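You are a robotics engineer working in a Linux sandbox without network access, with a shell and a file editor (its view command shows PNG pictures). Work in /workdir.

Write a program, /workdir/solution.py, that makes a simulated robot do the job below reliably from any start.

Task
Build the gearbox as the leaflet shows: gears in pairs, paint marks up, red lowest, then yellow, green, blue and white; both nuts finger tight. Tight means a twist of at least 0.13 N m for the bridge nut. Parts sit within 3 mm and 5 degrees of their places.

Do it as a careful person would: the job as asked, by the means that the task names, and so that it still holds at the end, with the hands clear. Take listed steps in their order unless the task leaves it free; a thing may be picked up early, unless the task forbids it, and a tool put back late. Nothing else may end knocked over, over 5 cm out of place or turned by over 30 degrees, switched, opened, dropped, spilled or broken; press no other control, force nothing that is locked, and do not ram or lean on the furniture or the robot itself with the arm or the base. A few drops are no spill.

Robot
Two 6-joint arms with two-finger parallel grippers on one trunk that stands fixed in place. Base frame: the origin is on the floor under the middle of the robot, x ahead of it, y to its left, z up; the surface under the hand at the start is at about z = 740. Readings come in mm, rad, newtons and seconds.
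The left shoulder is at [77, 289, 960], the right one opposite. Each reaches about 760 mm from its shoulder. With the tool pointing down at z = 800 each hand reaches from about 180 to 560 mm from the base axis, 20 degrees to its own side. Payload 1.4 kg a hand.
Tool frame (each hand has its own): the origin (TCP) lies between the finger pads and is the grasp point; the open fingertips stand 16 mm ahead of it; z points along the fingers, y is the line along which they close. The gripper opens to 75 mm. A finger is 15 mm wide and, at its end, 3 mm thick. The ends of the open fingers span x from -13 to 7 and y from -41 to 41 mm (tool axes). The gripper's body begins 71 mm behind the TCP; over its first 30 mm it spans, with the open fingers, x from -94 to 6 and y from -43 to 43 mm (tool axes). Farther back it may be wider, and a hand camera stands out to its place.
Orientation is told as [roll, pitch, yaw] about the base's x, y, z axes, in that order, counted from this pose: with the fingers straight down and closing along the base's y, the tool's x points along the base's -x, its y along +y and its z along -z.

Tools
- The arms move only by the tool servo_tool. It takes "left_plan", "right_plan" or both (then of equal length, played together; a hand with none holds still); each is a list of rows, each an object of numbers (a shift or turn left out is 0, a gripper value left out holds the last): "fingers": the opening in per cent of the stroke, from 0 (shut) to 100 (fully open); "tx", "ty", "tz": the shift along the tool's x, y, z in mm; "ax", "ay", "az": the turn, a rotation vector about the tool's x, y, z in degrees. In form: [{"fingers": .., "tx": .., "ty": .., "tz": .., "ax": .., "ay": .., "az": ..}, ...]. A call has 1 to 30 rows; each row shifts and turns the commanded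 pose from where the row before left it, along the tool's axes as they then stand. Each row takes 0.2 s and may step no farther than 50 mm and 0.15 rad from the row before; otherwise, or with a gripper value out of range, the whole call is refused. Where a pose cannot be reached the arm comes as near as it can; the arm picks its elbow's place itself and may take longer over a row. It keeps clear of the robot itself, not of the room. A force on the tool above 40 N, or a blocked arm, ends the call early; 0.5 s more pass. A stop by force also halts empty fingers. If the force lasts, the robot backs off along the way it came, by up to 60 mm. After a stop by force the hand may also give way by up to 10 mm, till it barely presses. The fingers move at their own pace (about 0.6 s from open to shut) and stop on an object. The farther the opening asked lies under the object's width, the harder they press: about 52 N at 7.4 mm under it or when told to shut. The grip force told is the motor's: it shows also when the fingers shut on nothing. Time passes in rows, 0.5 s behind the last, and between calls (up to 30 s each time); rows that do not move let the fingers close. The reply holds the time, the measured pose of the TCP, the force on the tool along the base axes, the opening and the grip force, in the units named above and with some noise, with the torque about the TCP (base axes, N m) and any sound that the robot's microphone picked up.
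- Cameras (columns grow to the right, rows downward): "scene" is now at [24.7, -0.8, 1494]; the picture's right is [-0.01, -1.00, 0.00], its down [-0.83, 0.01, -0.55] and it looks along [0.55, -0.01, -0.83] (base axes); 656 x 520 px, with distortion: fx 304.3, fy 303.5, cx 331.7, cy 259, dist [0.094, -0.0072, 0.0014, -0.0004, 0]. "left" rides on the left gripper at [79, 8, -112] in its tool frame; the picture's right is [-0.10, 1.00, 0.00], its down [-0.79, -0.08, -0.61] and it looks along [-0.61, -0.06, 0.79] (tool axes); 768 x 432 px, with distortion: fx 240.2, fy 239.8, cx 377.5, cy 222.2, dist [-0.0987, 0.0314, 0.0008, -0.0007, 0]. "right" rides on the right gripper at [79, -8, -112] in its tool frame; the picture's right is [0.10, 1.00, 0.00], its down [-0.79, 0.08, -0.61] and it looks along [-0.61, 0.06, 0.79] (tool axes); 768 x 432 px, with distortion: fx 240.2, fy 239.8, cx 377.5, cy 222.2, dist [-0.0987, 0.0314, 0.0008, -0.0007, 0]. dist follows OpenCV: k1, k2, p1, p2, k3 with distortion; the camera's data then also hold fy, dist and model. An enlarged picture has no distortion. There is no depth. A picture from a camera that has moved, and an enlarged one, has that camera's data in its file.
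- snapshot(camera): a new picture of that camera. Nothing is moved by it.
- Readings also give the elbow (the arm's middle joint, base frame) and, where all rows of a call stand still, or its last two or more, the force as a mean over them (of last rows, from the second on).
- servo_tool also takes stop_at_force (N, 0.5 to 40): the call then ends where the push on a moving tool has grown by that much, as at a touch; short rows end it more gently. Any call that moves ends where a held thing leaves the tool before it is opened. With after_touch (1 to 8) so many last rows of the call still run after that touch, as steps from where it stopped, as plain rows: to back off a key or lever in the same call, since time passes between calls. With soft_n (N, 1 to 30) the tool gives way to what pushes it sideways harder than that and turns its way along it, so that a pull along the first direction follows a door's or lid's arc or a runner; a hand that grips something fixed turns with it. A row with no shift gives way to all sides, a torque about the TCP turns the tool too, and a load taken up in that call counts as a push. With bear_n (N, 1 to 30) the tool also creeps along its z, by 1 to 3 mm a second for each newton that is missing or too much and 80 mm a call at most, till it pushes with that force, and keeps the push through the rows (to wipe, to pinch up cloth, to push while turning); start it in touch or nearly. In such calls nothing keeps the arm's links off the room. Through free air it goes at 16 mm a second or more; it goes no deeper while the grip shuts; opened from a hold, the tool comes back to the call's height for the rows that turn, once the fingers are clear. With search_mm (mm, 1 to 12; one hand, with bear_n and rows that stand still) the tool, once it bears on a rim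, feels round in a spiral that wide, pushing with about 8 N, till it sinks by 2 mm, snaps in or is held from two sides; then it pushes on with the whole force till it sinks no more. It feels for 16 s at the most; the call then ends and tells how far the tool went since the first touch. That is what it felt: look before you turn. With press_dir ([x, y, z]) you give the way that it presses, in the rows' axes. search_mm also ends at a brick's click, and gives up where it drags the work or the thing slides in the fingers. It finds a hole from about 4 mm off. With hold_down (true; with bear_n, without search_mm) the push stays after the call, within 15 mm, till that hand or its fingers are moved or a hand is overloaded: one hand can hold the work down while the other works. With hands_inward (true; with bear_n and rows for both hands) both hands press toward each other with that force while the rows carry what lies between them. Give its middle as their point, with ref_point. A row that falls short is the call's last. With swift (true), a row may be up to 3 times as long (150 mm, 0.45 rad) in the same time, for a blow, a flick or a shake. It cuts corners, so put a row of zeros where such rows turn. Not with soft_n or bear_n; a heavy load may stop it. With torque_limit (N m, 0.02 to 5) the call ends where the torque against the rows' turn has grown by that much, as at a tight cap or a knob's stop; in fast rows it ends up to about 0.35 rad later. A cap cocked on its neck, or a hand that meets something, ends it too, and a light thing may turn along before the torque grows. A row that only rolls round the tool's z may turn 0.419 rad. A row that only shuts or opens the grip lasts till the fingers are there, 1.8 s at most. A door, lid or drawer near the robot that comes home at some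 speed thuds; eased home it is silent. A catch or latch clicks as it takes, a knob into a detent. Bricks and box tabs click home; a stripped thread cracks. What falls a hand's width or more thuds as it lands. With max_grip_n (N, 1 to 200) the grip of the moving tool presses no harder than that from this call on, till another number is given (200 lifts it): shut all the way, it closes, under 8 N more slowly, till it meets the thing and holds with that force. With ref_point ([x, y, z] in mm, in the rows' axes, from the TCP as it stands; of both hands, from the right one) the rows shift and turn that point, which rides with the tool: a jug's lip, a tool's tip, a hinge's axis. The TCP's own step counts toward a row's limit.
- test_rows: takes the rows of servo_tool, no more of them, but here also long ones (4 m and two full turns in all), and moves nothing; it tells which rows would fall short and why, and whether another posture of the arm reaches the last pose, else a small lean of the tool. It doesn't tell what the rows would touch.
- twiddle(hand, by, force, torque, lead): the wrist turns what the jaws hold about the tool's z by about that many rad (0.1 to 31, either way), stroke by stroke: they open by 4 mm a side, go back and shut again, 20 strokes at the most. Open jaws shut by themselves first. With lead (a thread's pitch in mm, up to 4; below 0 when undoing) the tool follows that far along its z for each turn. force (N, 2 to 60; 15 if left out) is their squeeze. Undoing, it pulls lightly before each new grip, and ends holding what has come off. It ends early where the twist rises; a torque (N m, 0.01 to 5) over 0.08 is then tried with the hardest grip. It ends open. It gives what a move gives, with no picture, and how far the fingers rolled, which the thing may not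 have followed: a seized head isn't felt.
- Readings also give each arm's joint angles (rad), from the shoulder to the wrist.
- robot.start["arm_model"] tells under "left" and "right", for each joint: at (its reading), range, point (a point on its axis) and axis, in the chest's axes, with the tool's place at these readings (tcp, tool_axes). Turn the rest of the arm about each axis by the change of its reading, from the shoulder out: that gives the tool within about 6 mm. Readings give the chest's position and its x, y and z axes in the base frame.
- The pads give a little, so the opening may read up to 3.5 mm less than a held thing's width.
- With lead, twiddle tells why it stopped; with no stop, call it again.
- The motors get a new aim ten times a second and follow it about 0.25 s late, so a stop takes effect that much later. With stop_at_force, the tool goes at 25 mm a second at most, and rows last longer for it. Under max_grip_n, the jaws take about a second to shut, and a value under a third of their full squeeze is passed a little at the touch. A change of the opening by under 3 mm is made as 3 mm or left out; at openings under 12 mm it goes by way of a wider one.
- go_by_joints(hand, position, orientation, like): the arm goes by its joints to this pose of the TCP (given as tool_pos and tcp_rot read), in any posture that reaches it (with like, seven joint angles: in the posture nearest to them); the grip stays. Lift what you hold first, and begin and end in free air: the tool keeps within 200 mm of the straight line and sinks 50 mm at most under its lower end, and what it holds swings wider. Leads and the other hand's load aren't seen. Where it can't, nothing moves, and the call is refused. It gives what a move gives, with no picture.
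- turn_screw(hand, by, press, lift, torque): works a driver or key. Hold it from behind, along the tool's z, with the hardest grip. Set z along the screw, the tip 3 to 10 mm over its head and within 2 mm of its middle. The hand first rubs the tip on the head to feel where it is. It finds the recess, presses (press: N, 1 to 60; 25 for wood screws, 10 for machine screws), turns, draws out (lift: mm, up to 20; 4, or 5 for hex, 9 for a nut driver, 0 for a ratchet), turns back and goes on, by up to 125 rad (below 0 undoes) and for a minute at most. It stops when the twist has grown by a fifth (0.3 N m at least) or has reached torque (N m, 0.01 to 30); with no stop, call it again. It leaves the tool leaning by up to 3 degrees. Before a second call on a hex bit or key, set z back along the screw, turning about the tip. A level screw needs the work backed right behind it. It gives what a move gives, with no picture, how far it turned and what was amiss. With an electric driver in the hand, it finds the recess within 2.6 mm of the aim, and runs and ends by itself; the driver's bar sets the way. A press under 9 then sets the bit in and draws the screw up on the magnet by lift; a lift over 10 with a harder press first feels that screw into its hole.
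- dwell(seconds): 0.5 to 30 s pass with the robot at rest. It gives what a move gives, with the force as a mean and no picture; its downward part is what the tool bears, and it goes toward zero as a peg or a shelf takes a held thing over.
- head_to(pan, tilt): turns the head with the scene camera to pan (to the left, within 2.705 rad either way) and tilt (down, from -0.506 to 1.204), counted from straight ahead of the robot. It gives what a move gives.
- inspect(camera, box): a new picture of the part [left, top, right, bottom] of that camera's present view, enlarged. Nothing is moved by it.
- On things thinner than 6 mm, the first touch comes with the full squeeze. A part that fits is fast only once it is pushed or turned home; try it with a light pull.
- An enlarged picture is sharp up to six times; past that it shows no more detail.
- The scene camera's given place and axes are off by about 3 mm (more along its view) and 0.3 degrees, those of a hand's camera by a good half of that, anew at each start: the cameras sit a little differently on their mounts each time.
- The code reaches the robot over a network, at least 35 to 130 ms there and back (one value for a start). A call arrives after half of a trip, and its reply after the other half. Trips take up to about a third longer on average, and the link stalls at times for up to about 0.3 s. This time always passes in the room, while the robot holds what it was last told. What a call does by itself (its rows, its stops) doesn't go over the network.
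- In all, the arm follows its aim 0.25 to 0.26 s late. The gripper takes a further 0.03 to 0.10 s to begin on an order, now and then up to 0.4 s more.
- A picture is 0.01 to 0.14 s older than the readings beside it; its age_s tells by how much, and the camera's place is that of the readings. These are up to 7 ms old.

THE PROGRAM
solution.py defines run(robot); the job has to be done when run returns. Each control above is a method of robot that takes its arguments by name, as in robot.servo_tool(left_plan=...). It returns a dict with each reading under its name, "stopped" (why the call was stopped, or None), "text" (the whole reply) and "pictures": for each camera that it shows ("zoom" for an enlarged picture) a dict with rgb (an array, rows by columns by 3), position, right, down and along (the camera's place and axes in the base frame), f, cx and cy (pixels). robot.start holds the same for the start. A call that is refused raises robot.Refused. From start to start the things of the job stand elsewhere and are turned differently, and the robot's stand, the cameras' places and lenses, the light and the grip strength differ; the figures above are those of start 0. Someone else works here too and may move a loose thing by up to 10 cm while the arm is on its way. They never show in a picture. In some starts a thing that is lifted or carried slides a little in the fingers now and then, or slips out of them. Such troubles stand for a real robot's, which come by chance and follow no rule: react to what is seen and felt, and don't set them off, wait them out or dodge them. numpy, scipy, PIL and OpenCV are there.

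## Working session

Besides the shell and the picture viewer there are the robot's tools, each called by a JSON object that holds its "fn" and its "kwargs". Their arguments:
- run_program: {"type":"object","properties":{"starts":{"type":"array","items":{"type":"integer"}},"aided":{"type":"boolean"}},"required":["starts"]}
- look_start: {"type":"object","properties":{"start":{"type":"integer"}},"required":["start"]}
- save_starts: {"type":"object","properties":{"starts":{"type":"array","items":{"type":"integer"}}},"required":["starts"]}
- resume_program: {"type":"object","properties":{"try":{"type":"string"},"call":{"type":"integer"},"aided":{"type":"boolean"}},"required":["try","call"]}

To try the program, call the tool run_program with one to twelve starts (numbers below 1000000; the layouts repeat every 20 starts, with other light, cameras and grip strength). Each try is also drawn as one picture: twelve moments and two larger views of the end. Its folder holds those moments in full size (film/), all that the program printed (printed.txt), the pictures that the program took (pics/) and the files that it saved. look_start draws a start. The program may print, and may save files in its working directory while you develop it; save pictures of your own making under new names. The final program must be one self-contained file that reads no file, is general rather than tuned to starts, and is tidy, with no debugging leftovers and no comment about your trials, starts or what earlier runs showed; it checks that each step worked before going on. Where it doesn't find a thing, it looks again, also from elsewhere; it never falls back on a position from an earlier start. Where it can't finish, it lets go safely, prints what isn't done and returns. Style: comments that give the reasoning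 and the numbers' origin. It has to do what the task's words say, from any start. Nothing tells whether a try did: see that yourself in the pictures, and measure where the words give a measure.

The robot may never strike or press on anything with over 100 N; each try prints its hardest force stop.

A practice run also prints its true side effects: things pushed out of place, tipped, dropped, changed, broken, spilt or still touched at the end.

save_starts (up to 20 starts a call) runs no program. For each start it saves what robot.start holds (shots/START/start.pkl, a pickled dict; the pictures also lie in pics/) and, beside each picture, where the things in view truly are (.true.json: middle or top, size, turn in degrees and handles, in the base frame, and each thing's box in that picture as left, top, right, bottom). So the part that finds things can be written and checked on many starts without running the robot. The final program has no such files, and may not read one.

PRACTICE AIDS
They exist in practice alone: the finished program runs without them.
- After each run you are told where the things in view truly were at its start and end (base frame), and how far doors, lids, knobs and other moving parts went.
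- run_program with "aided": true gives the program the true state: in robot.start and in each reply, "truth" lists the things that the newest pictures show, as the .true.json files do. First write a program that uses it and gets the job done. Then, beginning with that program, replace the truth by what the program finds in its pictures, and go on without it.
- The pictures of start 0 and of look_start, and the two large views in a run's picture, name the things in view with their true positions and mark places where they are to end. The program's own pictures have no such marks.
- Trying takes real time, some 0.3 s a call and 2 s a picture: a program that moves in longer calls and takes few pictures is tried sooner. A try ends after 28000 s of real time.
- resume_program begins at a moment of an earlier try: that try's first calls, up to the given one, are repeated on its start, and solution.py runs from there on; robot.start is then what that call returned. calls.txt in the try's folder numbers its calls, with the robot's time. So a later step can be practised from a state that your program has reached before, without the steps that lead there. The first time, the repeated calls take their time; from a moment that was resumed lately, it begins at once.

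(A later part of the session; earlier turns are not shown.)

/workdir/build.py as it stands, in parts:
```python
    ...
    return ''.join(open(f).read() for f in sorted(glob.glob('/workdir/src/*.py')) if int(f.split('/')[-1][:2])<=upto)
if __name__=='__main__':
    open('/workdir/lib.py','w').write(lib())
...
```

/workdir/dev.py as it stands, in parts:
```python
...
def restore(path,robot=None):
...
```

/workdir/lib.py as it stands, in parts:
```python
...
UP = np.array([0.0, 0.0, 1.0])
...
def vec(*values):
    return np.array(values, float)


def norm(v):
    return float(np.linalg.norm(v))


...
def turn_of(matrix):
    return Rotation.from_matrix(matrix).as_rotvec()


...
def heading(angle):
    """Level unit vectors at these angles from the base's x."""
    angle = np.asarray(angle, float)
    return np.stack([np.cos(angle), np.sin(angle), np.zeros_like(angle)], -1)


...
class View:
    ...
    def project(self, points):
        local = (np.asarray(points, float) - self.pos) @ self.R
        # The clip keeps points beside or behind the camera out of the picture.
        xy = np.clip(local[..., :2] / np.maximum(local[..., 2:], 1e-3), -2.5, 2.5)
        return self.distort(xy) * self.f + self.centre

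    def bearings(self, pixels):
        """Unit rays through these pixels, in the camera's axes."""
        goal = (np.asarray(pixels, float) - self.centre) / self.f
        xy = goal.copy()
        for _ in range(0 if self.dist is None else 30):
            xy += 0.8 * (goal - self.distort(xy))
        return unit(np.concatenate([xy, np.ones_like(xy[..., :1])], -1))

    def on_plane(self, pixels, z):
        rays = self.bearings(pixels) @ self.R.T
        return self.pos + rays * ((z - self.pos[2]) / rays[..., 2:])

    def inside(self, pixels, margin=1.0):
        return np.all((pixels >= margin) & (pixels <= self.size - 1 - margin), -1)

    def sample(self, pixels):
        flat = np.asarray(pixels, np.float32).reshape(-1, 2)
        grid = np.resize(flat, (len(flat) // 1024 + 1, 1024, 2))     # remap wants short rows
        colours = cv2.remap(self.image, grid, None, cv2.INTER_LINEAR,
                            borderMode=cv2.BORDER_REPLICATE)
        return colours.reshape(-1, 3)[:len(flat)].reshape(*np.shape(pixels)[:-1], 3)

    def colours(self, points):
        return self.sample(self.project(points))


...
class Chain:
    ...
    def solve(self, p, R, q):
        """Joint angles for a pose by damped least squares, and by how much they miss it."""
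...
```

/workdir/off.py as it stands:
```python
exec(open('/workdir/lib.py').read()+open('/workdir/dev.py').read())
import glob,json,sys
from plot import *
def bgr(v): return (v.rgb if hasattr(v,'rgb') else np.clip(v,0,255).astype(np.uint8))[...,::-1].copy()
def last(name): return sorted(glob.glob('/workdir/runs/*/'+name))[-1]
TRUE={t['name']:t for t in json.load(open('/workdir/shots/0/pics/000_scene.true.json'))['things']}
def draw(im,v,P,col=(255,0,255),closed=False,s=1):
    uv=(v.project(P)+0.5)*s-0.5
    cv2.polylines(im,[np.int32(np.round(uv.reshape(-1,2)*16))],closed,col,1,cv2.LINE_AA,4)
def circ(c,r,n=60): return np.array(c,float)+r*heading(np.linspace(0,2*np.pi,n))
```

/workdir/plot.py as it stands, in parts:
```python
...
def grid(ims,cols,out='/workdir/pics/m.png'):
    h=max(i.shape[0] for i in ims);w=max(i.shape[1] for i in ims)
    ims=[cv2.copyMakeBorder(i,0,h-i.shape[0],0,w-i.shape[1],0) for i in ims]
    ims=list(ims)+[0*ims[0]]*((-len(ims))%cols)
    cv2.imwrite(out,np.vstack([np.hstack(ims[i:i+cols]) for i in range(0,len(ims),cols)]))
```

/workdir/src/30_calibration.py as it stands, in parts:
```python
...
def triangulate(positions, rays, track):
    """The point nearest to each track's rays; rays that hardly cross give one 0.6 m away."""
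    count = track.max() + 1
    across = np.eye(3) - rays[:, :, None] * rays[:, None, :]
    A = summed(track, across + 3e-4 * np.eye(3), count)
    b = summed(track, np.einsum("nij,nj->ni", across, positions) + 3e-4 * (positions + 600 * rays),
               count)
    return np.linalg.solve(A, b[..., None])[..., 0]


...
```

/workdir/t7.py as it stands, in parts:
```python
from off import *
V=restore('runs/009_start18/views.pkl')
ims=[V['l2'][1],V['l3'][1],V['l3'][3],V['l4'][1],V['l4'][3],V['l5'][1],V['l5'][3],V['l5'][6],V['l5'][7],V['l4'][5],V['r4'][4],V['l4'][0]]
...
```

View /workdir/pics/m.png

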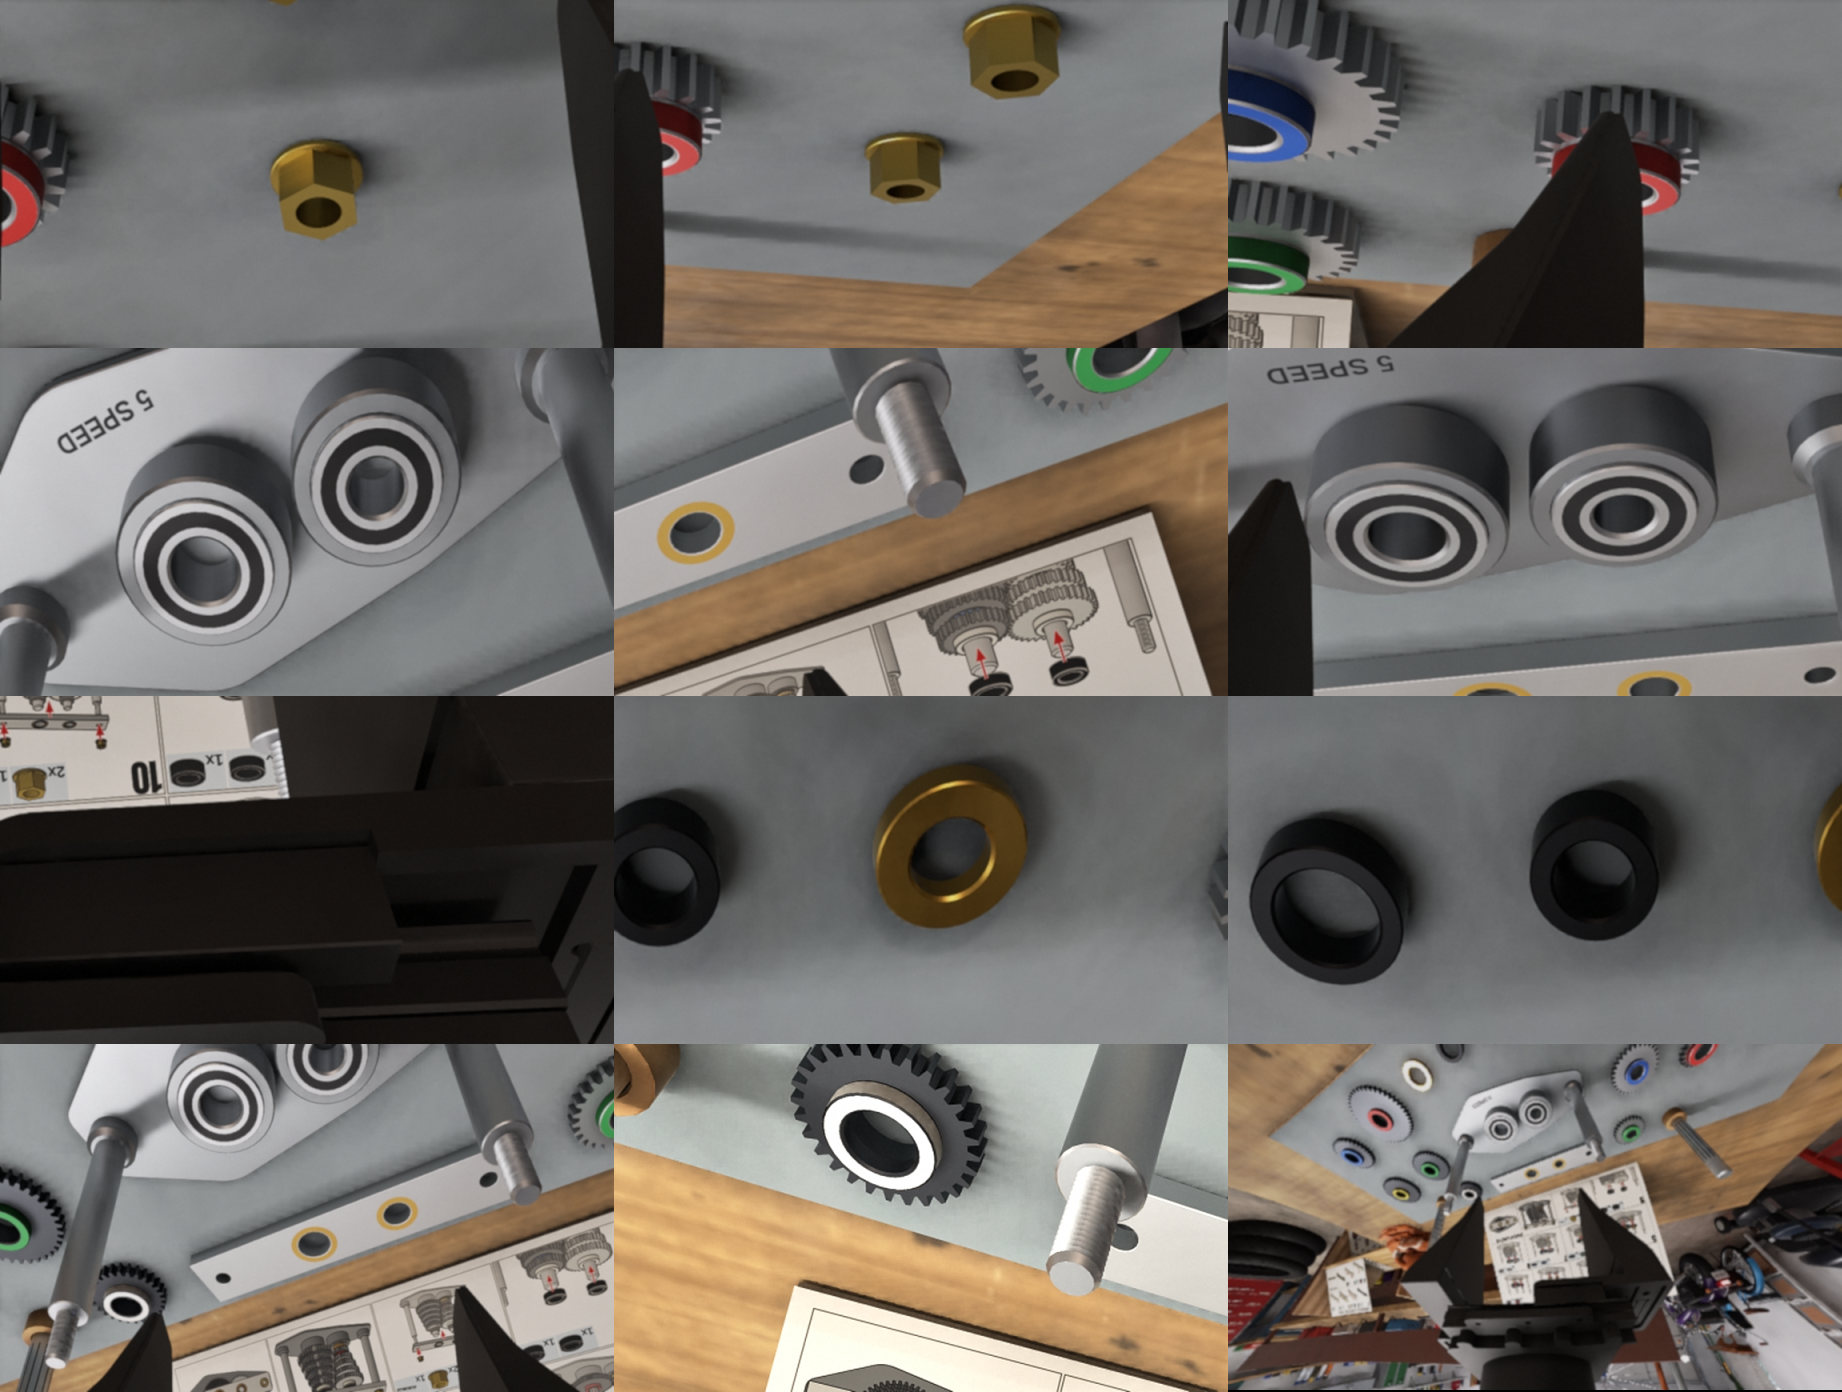

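```bash
cd /workdir; cat > t8.py <<'EOF'
from off import *
from scipy.optimize import least_squares
V=restore('runs/009_start18/views.pkl')
def edge_pts(v,c,r,reach,arc=(0,2*np.pi)):
    a=np.linspace(*arc,72,endpoint=False);t=np.linspace(-reach,reach,41)
    P=c+(r+t)[None,:,None]*heading(a)[:,None];uv=v.project(P);col=v.sample(uv)
    g=cv2.GaussianBlur(np.linalg.norm(np.gradient(col,axis=1),axis=2),(5,1),1.5)
    k=g.argmax(1);ok=(k>0)&(k<40)&v.inside(uv[:,20])
    return uv[np.arange(len(a)),k][ok]
def fitc(views,c,r,reach=(2,1,0.6),fixz=False):
    x=np.r_[c,r].astype(float)
    for re in reach:
        E=[edge_pts(v,x[:3],x[3],re) for v in views]
        f=lambda y:np.r_[np.concatenate([np.linalg.norm((v.on_plane(e,y[2])-y[:3])[:,:2],axis=1)-y[3] for v,e in zip(views,E)]),(y[2]-c[2])*(100 if fixz else 1e-3)]
        s=least_squares(f,x,loss='cauchy',f_scale=0.25);x=s.x
    return x,np.median(np.abs(s.fun))
def tri(obs):
    P=np.array([v.pos for v,uv in obs]);D=np.array([v.R@v.bearings(np.array(uv,float)) for v,uv in obs])
    M=np.eye(3)-D[:,:,None]*D[:,None];X=np.linalg.solve(M.sum(0),np.einsum('nij,nj->i',M,P));return X,np.linalg.norm(np.einsum('nij,nj->ni',M,X-P),axis=1)
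def top(v,c,half,res):
    g=np.arange(-half,half+1e-6,res);return v.colours(np.array(c)+np.stack(np.broadcast_arrays(-g[:,None],-g[None],0),-1))
def prof(v,c,rmax):
    r=np.arange(0,rmax,0.1);p=np.median(v.colours(c+r[:,None,None]*heading(np.linspace(0,6.28,90))[None]),1)
    g=np.linalg.norm(np.gradient(p,axis=0),axis=1);return [(round(r[i],1),int(np.gradient(p.sum(1))[i])) for i in range(1,len(r)-1) if g[i]>g[i-1] and g[i]>=g[i+1] and g[i]>2.0]
if __name__=='__main__':
    px=lambda x,y,i,j:((x-614*i)/0.8,(y-348*j)/0.8)
    b1=tri([(V['l4'][1],px(376,487,0,1)),(V['l5'][1],px(1624,512,2,1))]);b2=tri([(V['l4'][1],px(203,568,0,1)),(V['l5'][1],px(1407,537,2,1))]);print(b1,b2)
    for c,r in ((b1[0],16.5),(b2[0],19)):
        print(prof(V['l4'][1],c,30))
    ims=[bgr(top(V['l4'][1],b1[0],30,0.15)),bgr(top(V['r4'][2],b2[0],30,0.15))]
    for k in ('l4','l6','r4','r5'): ims+=[cv2.resize(bgr(V[k][i]),None,fx=0.5,fy=0.5,interpolation=cv2.INTER_AREA) for i in(3,4,5)]
    grid(ims[2:],3)
EOF
python3 t8.py
```

```text
(array([474.06,  22.69, 774.81]), array([0.43, 0.43])) (array([474.15, -38.57, 777.44]), array([0.72, 0.72]))
[(np.float64(9.2), 31), (np.float64(9.8), 25), (np.float64(10.3), 4), (np.float64(11.5), -7), (np.float64(12.5), -56), (np.float64(17.4), 55), (np.float64(18.0), 7), (np.float64(18.3), 5), (np.float64(19.5), -8), (np.float64(19.9), -21), (np.float64(20.6), -8), (np.float64(21.0), 13), (np.float64(24.3), -12), (np.float64(25.3), -3), (np.float64(26.0), -22), (np.float64(26.5), 11), (np.float64(27.1), 4), (np.float64(27.5), 4), (np.float64(28.7), 5)]
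[(np.float64(3.3), 3), (np.float64(10.5), 7), (np.float64(11.2), 15), (np.float64(11.7), 31), (np.float64(12.4), 15), (np.float64(12.9), 5), (np.float64(13.2), -7), (np.float64(13.7), 7), (np.float64(15.0), -50), (np.float64(19.6), 49), (np.float64(20.5), 9), (np.float64(20.9), -8), (np.float64(21.4), 13), (np.float64(22.0), -17), (np.float64(22.3), 15), (np.float64(22.8), -9), (np.float64(23.2), -8), (np.float64(23.5), -11), (np.float64(23.9), 5), (np.float64(26.6), -4), (np.float64(26.9), -6), (np.float64(27.1), -8), (np.float64(27.3), 5), (np.float64(27.7), -5), (np.float64(27.9), -6), (np.float64(28.3), -13), (np.float64(28.6), -13), (np.float64(29.0), 6), (np.float64(29.5), 15), (np.float64(29.7), 15)]
```

View /workdir/pics/m.png

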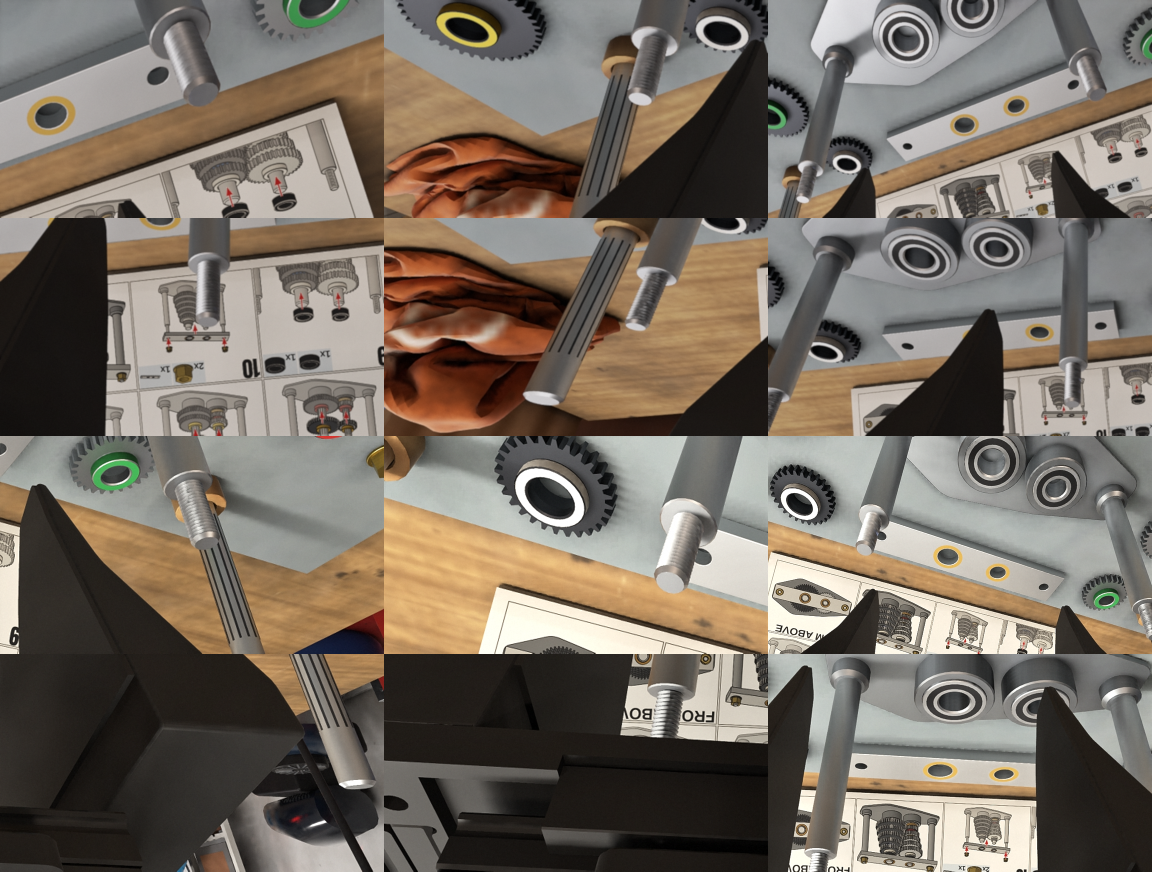

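```bash
cd /workdir; cat > t9.py <<'EOF'
from t8 import *
px=lambda x,y,i,j:((x-384*i)*2,(y-218*j)*2)
s1=tri([(V['l4'][3],px(201,93,0,0)),(V['l6'][3],px(208,322,0,1)),(V['r4'][3],px(205,541,0,2))]);print('stud1',s1)
s2=tri([(V['l4'][4],px(641,99,1,0)),(V['l6'][4],px(635,326,1,1)),(V['r4'][4],px(671,581,1,2))]);print('stud2',s2)
print('top1',fitc([V['l4'][3],V['r4'][3]],s1[0],3.6,(1,.6,.4)),'top2',fitc([V['l4'][4],V['r4'][4]],s2[0],3.6,(1,.6,.4)))
for dz in (22,25,28): print('shoulder',fitc([V['l4'][3],V['l6'][3],V['r4'][3]],s1[0]-dz*UP,10,(1.5,1,.6)),fitc([V['l4'][4],V['l6'][4],V['r4'][4]],s2[0]-dz*UP,10,(1.5,1,.6)))
for c,r in ((vec(474,22,777),17.4),(vec(474,-38.5,777),19.7)):
    for vs in ([V['l4'][1],V['l5'][1],V['l6'][5]],[V['r4'][1],V['r5'][1]]): print('bearing',fitc(vs,c,r,(2,1.5,1,.6)))
for nm,a,b,r in (('hole1',px(1073,85,2,0),px(1043,587,2,2),6),('bush1',px(1015,105,2,0),px(997,572,2,2),13.5),('bush2',px(964,124,2,0),px(947,556,2,2),16),('hole2',px(908,146,2,0),None,6)):
    if b is None: c=tri([(V['l4'][5],a),(V['l6'][5],px(907,345,2,1))])[0];vs=[V['l4'][5],V['l6'][5]]
    else: c=tri([(V['l4'][5],a),(V['r4'][5],b)])[0];vs=[V['l4'][5],V['r4'][5]]
    print(nm,fitc(vs,c,r,(2,1.5,1)))
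for nm,vs,r in (('green marked bright gear',[V['l4'][5],V['r4'][3],V['r4'][5]],15),('white marked dark gear',[V['l4'][5],V['r4'][4],V['r4'][5]],17.5)):
    print(nm,TRUE[nm]['centre'],fitc(vs,np.r_[TRUE[nm]['centre'][:2],771],r,(3,2,1,.6)))
EOF
python3 t9.py
```

```text
stud1 (array([473.72,  84.64, 920.31]), array([0.3 , 1.13, 0.91]))
stud2 (array([ 481.11, -115.3 ,  920.12]), array([0.72, 0.63, 0.91]))
top1 (array([474.2 ,  85.26, 920.08,   4.  ]), np.float64(0.12466138050836095)) top2 (array([ 481.93, -115.78,  919.61,    4.05]), np.float64(0.06529340688639573))
shoulder (array([472.89,  84.49, 898.98,  10.38]), np.float64(0.30495782746865174)) (array([ 481.97, -115.7 ,  897.58,   10.1 ]), np.float64(0.27026677909436536))
shoulder (array([473.65,  84.16, 894.69,  10.15]), np.float64(0.2219822036979906)) (array([ 479.76, -114.55,  896.37,    9.64]), np.float64(0.26993674783234756))
shoulder (array([473.38,  84.69, 892.85,   8.9 ]), np.float64(0.19563975109265463)) (array([ 480.44, -115.72,  892.09,    9.23]), np.float64(0.26378650372673107))
bearing (array([473.73,  22.58, 777.09,  17.05]), np.float64(0.17495240916123223))
bearing (array([472.39,  21.58, 777.74,  17.25]), np.float64(0.1030876220411514))
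bearing (array([475.49, -39.04, 777.51,  19.41]), np.float64(0.23698150229122206))
bearing (array([474.48, -40.1 , 777.86,  19.71]), np.float64(0.12746917774529898))
hole1 (array([596.89,  89.2 , 754.49,   5.78]), np.float64(0.20309829360256693))
bush1 (array([599.37,  27.13, 754.54,  14.03]), np.float64(0.21085172225623072))
bush2 (array([601.62, -35.16, 754.44,  16.57]), np.float64(0.22517389265487076))
hole2 (array([ 602.14, -110.16,  757.24,    5.3 ]), np.float64(0.18583590486675217))
green marked bright gear [585.0, 150.0, 761.0] (array([579.74, 147.41, 775.34,  14.19]), np.float64(0.31168742920026826))
white marked dark gear [587.0, -210.0, 761.0] (array([ 582.95, -206.61,  775.56,   16.  ]), np.float64(0.253554260794278))
```

```bash
cd /workdir; cat > t10.py <<'EOF'
from off import *
V=restore('runs/009_start18/views.pkl')
for k in ('l1','l4','l5','l6','r4','r5'):
    raw=V[k][0]
    for z in V[k][1:]:
        # render zoom into raw's pixels, blur-match, and find the shift
        c=raw.project(z.pos+300*z.R@z.bearings(z.size/2));s=z.f[0]/raw.f[0];h=(z.size/2/s*0.7).astype(int)
        g=np.stack(np.meshgrid(np.arange(-h[0],h[0]),np.arange(-h[1],h[1])),-1)+np.round(c)
        if not raw.inside(g).all(): continue
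        a=raw.sample(g).mean(2);z.image=cv2.GaussianBlur(z.image,(0,0),s*0.9)
        b=z.colours(raw.pos+300*raw.bearings(g)@raw.R.T).mean(2)
        W=np.eye(2,3,dtype=np.float32)
        try: cc,W=cv2.findTransformECC(b,a,W,cv2.MOTION_TRANSLATION)
        except: continue
        print(k,'%.1f'%s,c.round(),W[:,2],'%.3f'%cc,(z.pos-raw.pos), 1e3*turn_of(z.R@raw.R.T))
EOF
python3 t10.py
```

```text
l1 5.9 [384. 169.] [-1.25 -0.47] 0.791 [ 0.09 -0.02 -0.  ] [-0.17  0.14  0.14]
l1 5.7 [365. 126.] [-0.31 -0.56] 0.957 [ 0.1  -0.02 -0.  ] [-0.29  0.28  0.13]
l4 4.8 [368.  96.] [-0.6 -0.4] 0.922 [ 0.  0. -0.] [-0.11  0.02 -0.13]
l4 5.1 [326. 111.] [-0.56 -0.57] 0.961 [ 0.02 -0.08  0.09] [-0.22 -0.01 -0.2 ]
l4 5.6 [463. 149.] [-0.69 -1.04] 0.959 [ 0.02 -0.08  0.1 ] [-0.22  0.02 -0.28]
l4 5.6 [252. 216.] [-0.53 -0.39] 0.972 [ 0.02 -0.08  0.1 ] [-0.24 -0.02 -0.33]
l4 3.0 [377. 152.] [-0.63 -0.58] 0.970 [ 0.02 -0.08  0.1 ] [-0.24 -0.02 -0.33]
l5 5.9 [368. 199.] [-0.89 -0.43] 0.950 [-0.1 -0.  -0.2] [ 0.18  0.22 -0.11]
l5 5.9 [325. 203.] [-0.94 -0.22] 0.974 [-0.1 -0.  -0.2] [ 0.19  0.28 -0.23]
l5 5.6 [454. 306.] [-0.38 -0.16] 0.988 [-0.1 -0.  -0.2] [ 0.19  0.35 -0.28]
l5 5.4 [240. 315.] [-0.52 -0.09] 0.994 [-0.2  -0.01 -0.19] [ 0.24  0.35 -0.3 ]
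l5 3.8 [353. 232.] [-0.65 -0.59] 0.984 [-0.2  -0.01 -0.2 ] [ 0.21  0.35 -0.34]
l5 5.4 [424. 104.] [-1.84 -0.47] 0.962 [-0.2  -0.01 -0.2 ] [ 0.21  0.35 -0.39]
l5 5.5 [352. 105.] [-1.32  0.01] 0.976 [-0.2  -0.01 -0.2 ] [ 0.21  0.35 -0.39]
l6 5.7 [302. 164.] [-1.28 -0.44] 0.889 [0.18 0.5  0.1 ] [-0.27 -0.34  0.34]
l6 5.6 [268. 167.] [-1.25 -0.34] 0.930 [0.27 0.51 0.1 ] [-0.06 -0.41  0.7 ]
l6 5.9 [350. 240.] [-1.17 -0.93] 0.987 [0.28 0.51 0.1 ] [ 0.06 -0.48  0.78]
l6 5.3 [189. 251.] [-1.33 -0.15] 0.965 [0.32 0.45 0.  ] [ 0.15 -0.49  1.08]
l6 4.1 [301. 200.] [-1.12 -0.59] 0.980 [0.33 0.46 0.  ] [ 0.15 -0.57  1.09]
r4 5.1 [422. 111.] [-0.65 -0.59] 0.891 [-0.01  0.21  0.  ] [ 0.21 -0.15  0.32]
r4 4.8 [379.  95.] [-0.94 -0.5 ] 0.904 [-0.    0.21  0.  ] [ 0.31 -0.27  0.43]
r4 5.6 [495. 215.] [-1.03 -0.82] 0.977 [-0.01  0.21  0.1 ] [ 0.44 -0.36  0.45]
r4 5.5 [275. 144.] [-0.84 -0.94] 0.959 [-0.01  0.21  0.1 ] [ 0.44 -0.36  0.45]
r4 3.0 [371. 153.] [-0.95 -0.76] 0.970 [-0.01  0.31  0.1 ] [ 0.46 -0.39  0.44]
r5 5.9 [423. 202.] [-0.83 -0.64] 0.980 [-0.  0. -0.] [-0.1   0.28  0.09]
r5 5.9 [380. 199.] [-0.99 -0.71] 0.964 [ 0.  0. -0.] [-0.12  0.42  0.2 ]
r5 5.4 [504. 315.] [-0.81 -0.57] 0.977 [ 0.    0.   -0.01] [-0.21  0.53  0.23]
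r5 5.6 [288. 305.] [-0.46 -0.36] 0.975 [ 0.    0.   -0.01] [-0.21  0.56  0.28]
r5 3.8 [395. 233.] [-0.74 -0.76] 0.981 [ 0.    0.   -0.01] [-0.21  0.56  0.28]
```

```bash
cd /workdir && ls && cat src/10_geometry.py src/20_kinematics.py
```

```text
ba.pkl
ba.py
base.py
build.py
cal18.pkl
dev.py
e1.py
e2.py
e3.py
fitk.py
kin.py
kin_body.txt
lib.py
mont.py
off.py
pics
plot.py
reach.py
runs
sfm.py
shots
solution.py
src
start0
t1.py
t10.py
t2.py
t3.py
t4.py
t5.py
t6.py
t7.py
t8.py
t9.py
tracks.pkl
vis.py
import cv2
import numpy as np
import scipy.sparse as sparse
from scipy.sparse.csgraph import connected_components
from scipy.spatial.transform import Rotation

# ------------------------------------------------------------------------------------------------
# Geometry.  Lengths are in mm, angles in rad, everything in the base frame unless said otherwise.
# ------------------------------------------------------------------------------------------------
UP = np.array([0.0, 0.0, 1.0])
TOOL_DOWN = np.diag([-1.0, 1.0, -1.0])      # the pose from which roll, pitch and yaw are counted


class Trouble(Exception):
    """A step did not work; the text says what is amiss."""


def vec(*values):
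    return np.array(values, float)


def norm(v):
    return float(np.linalg.norm(v))


def unit(v):
    return v / np.linalg.norm(v, axis=-1, keepdims=True)


def wrap(angle, period=2 * np.pi):
    return (angle + period / 2) % period - period / 2


def turn(rotvec):
    return cv2.Rodrigues(np.asarray(rotvec, float))[0]


def turn_of(matrix):
    return Rotation.from_matrix(matrix).as_rotvec()


def squared_up(matrix):
    """The rotation nearest to a matrix whose entries were rounded."""
    u, _, vt = np.linalg.svd(matrix)
    return u @ vt


def cross_matrix(v):
    return np.cross(np.eye(3), v[..., None, :])


def tool_axes(yaw, lean):
    """Tool axes with a level closing line, the fingers leaning forward from straight down."""
    return turn(yaw * UP) @ turn(vec(0, -lean, 0)) @ TOOL_DOWN


def swing(a, b):
    """The shortest rotation that takes the unit vector a to b."""
    axis = np.cross(a, b)
    return turn(axis / max(norm(axis), 1e-12) * np.arctan2(norm(axis), a @ b))


def heading(angle):
    """Level unit vectors at these angles from the base's x."""
    angle = np.asarray(angle, float)
    return np.stack([np.cos(angle), np.sin(angle), np.zeros_like(angle)], -1)


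def at_height(point, z):
    return vec(point[0], point[1], z)


class View:
    """A picture with its camera: R's columns are the picture's right, down and along."""

    def __init__(self, picture):
        self.rgb = picture["rgb"]
        self.image = self.rgb.astype(np.float32)
        self.size = vec(self.rgb.shape[1], self.rgb.shape[0])
        self.pos = np.array(picture["position"], float)
        self.R = squared_up(np.array([picture["right"], picture["down"], picture["along"]]).T)
        self.f = vec(picture["f"], picture.get("fy", picture["f"]))
        self.centre = vec(picture["cx"], picture["cy"])
        self.dist = picture.get("dist")

    def distort(self, xy):
        if self.dist is None:
            return xy
        k1, k2, p1, p2, k3 = self.dist
        x, y = xy[..., 0], xy[..., 1]
        r2 = x * x + y * y
        gain = 1 + r2 * (k1 + r2 * (k2 + r2 * k3))
        return np.stack([x * gain + 2 * p1 * x * y + p2 * (r2 + 2 * x * x),
                         y * gain + p1 * (r2 + 2 * y * y) + 2 * p2 * x * y], -1)

    def project(self, points):
        local = (np.asarray(points, float) - self.pos) @ self.R
        # The clip keeps points beside or behind the camera out of the picture.
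        xy = np.clip(local[..., :2] / np.maximum(local[..., 2:], 1e-3), -2.5, 2.5)
        return self.distort(xy) * self.f + self.centre

    def bearings(self, pixels):
        """Unit rays through these pixels, in the camera's axes."""
        goal = (np.asarray(pixels, float) - self.centre) / self.f
        xy = goal.copy()
        for _ in range(0 if self.dist is None else 30):
            xy += 0.8 * (goal - self.distort(xy))
        return unit(np.concatenate([xy, np.ones_like(xy[..., :1])], -1))

    def on_plane(self, pixels, z):
        rays = self.bearings(pixels) @ self.R.T
        return self.pos + rays * ((z - self.pos[2]) / rays[..., 2:])

    def inside(self, pixels, margin=1.0):
        return np.all((pixels >= margin) & (pixels <= self.size - 1 - margin), -1)

    def sample(self, pixels):
        flat = np.asarray(pixels, np.float32).reshape(-1, 2)
        grid = np.resize(flat, (len(flat) // 1024 + 1, 1024, 2))     # remap wants short rows
        colours = cv2.remap(self.image, grid, None, cv2.INTER_LINEAR,
                            borderMode=cv2.BORDER_REPLICATE)
        return colours.reshape(-1, 3)[:len(flat)].reshape(*np.shape(pixels)[:-1], 3)

    def colours(self, points):
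        return self.sample(self.project(points))


# ------------------------------------------------------------------------------------------------
# The arm's kinematics, and how its true pose differs from what the motors tell.
# ------------------------------------------------------------------------------------------------
class Chain:
    """The six moving joints of one arm, from robot.start["arm_model"]."""

    def __init__(self, model, chest):
        self.moving = [i for i, (low, high) in enumerate(model["range"]) if high > low]
        self.q0 = np.array(model["at"])[self.moving]
        self.limits = np.array(model["range"])[self.moving]
        self.points = np.array(model["point"])[self.moving] + chest
        self.axes = unit(np.array(model["axis"])[self.moving])
        self.tcp = np.array(model["tcp"]) + chest
        self.R = squared_up(np.array(model["tool_axes"]).T)

    def frames(self, q):
        """The tool's position and axes, and a point and the axis of each joint."""
        R, t, points, axes = np.eye(3), np.zeros(3), [], []
        for point, axis, angle in zip(self.points, self.axes, q - self.q0):
            points.append(R @ point + t)
            axes.append(R @ axis)
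            step = turn(axis * angle)
            t, R = t + R @ (point - step @ point), R @ step
        return R @ self.tcp + t, R @ self.R, np.array(points), np.array(axes)

    def pose(self, q):
        return self.frames(q)[:2]

    def jacobian(self, q, point=None):
        """Shift of the TCP (or of a point that rides with it) and turn, per rad of each joint."""
        tcp, _, points, axes = self.frames(q)
        return np.vstack([np.cross(axes, (tcp if point is None else point) - points).T, axes.T])

    def solve(self, p, R, q):
        """Joint angles for a pose by damped least squares, and by how much they miss it."""
        weight = np.repeat([1.0, 200.0], 3)      # a turn counts by what it moves the wrist
        for _ in range(60):
            now, axes = self.pose(q)
            miss = weight * np.r_[p - now, turn_of(R @ axes.T)]
            if norm(miss) < 0.005:
                break
            J = weight[:, None] * self.jacobian(q)
            step = np.linalg.solve(J.T @ J + 25 * np.eye(6), J.T @ miss)
            q = np.clip(q + step * min(1, 0.3 / np.abs(step).max()), *self.limits.T)
        return q, norm(miss)

    def gravity(self, q, load=0.0):
        """The torque (N m) of the links' weight, and of a load (kg) at the TCP, on each joint."""
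        tcp, _, points, axes = self.frames(q)
        # Rough masses of upper arm, forearm, the two wrist links and the gripper of a light arm.
        masses = [(1, 1.3, (points[1] + points[2]) / 2), (2, 1.0, (points[2] + points[3]) / 2),
                  (3, 0.45, points[4]), (4, 0.4, points[5]), (5, 0.7, (points[5] + tcp) / 2),
                  (5, load, tcp)]
        torque = np.zeros(6)
        for last, mass, centre in masses:
            lever = np.cross(centre - points[:last + 1], -UP)
            torque[:last + 1] += 9.81e-3 * mass * np.sum(axes[:last + 1] * lever, 1)
        return torque
```

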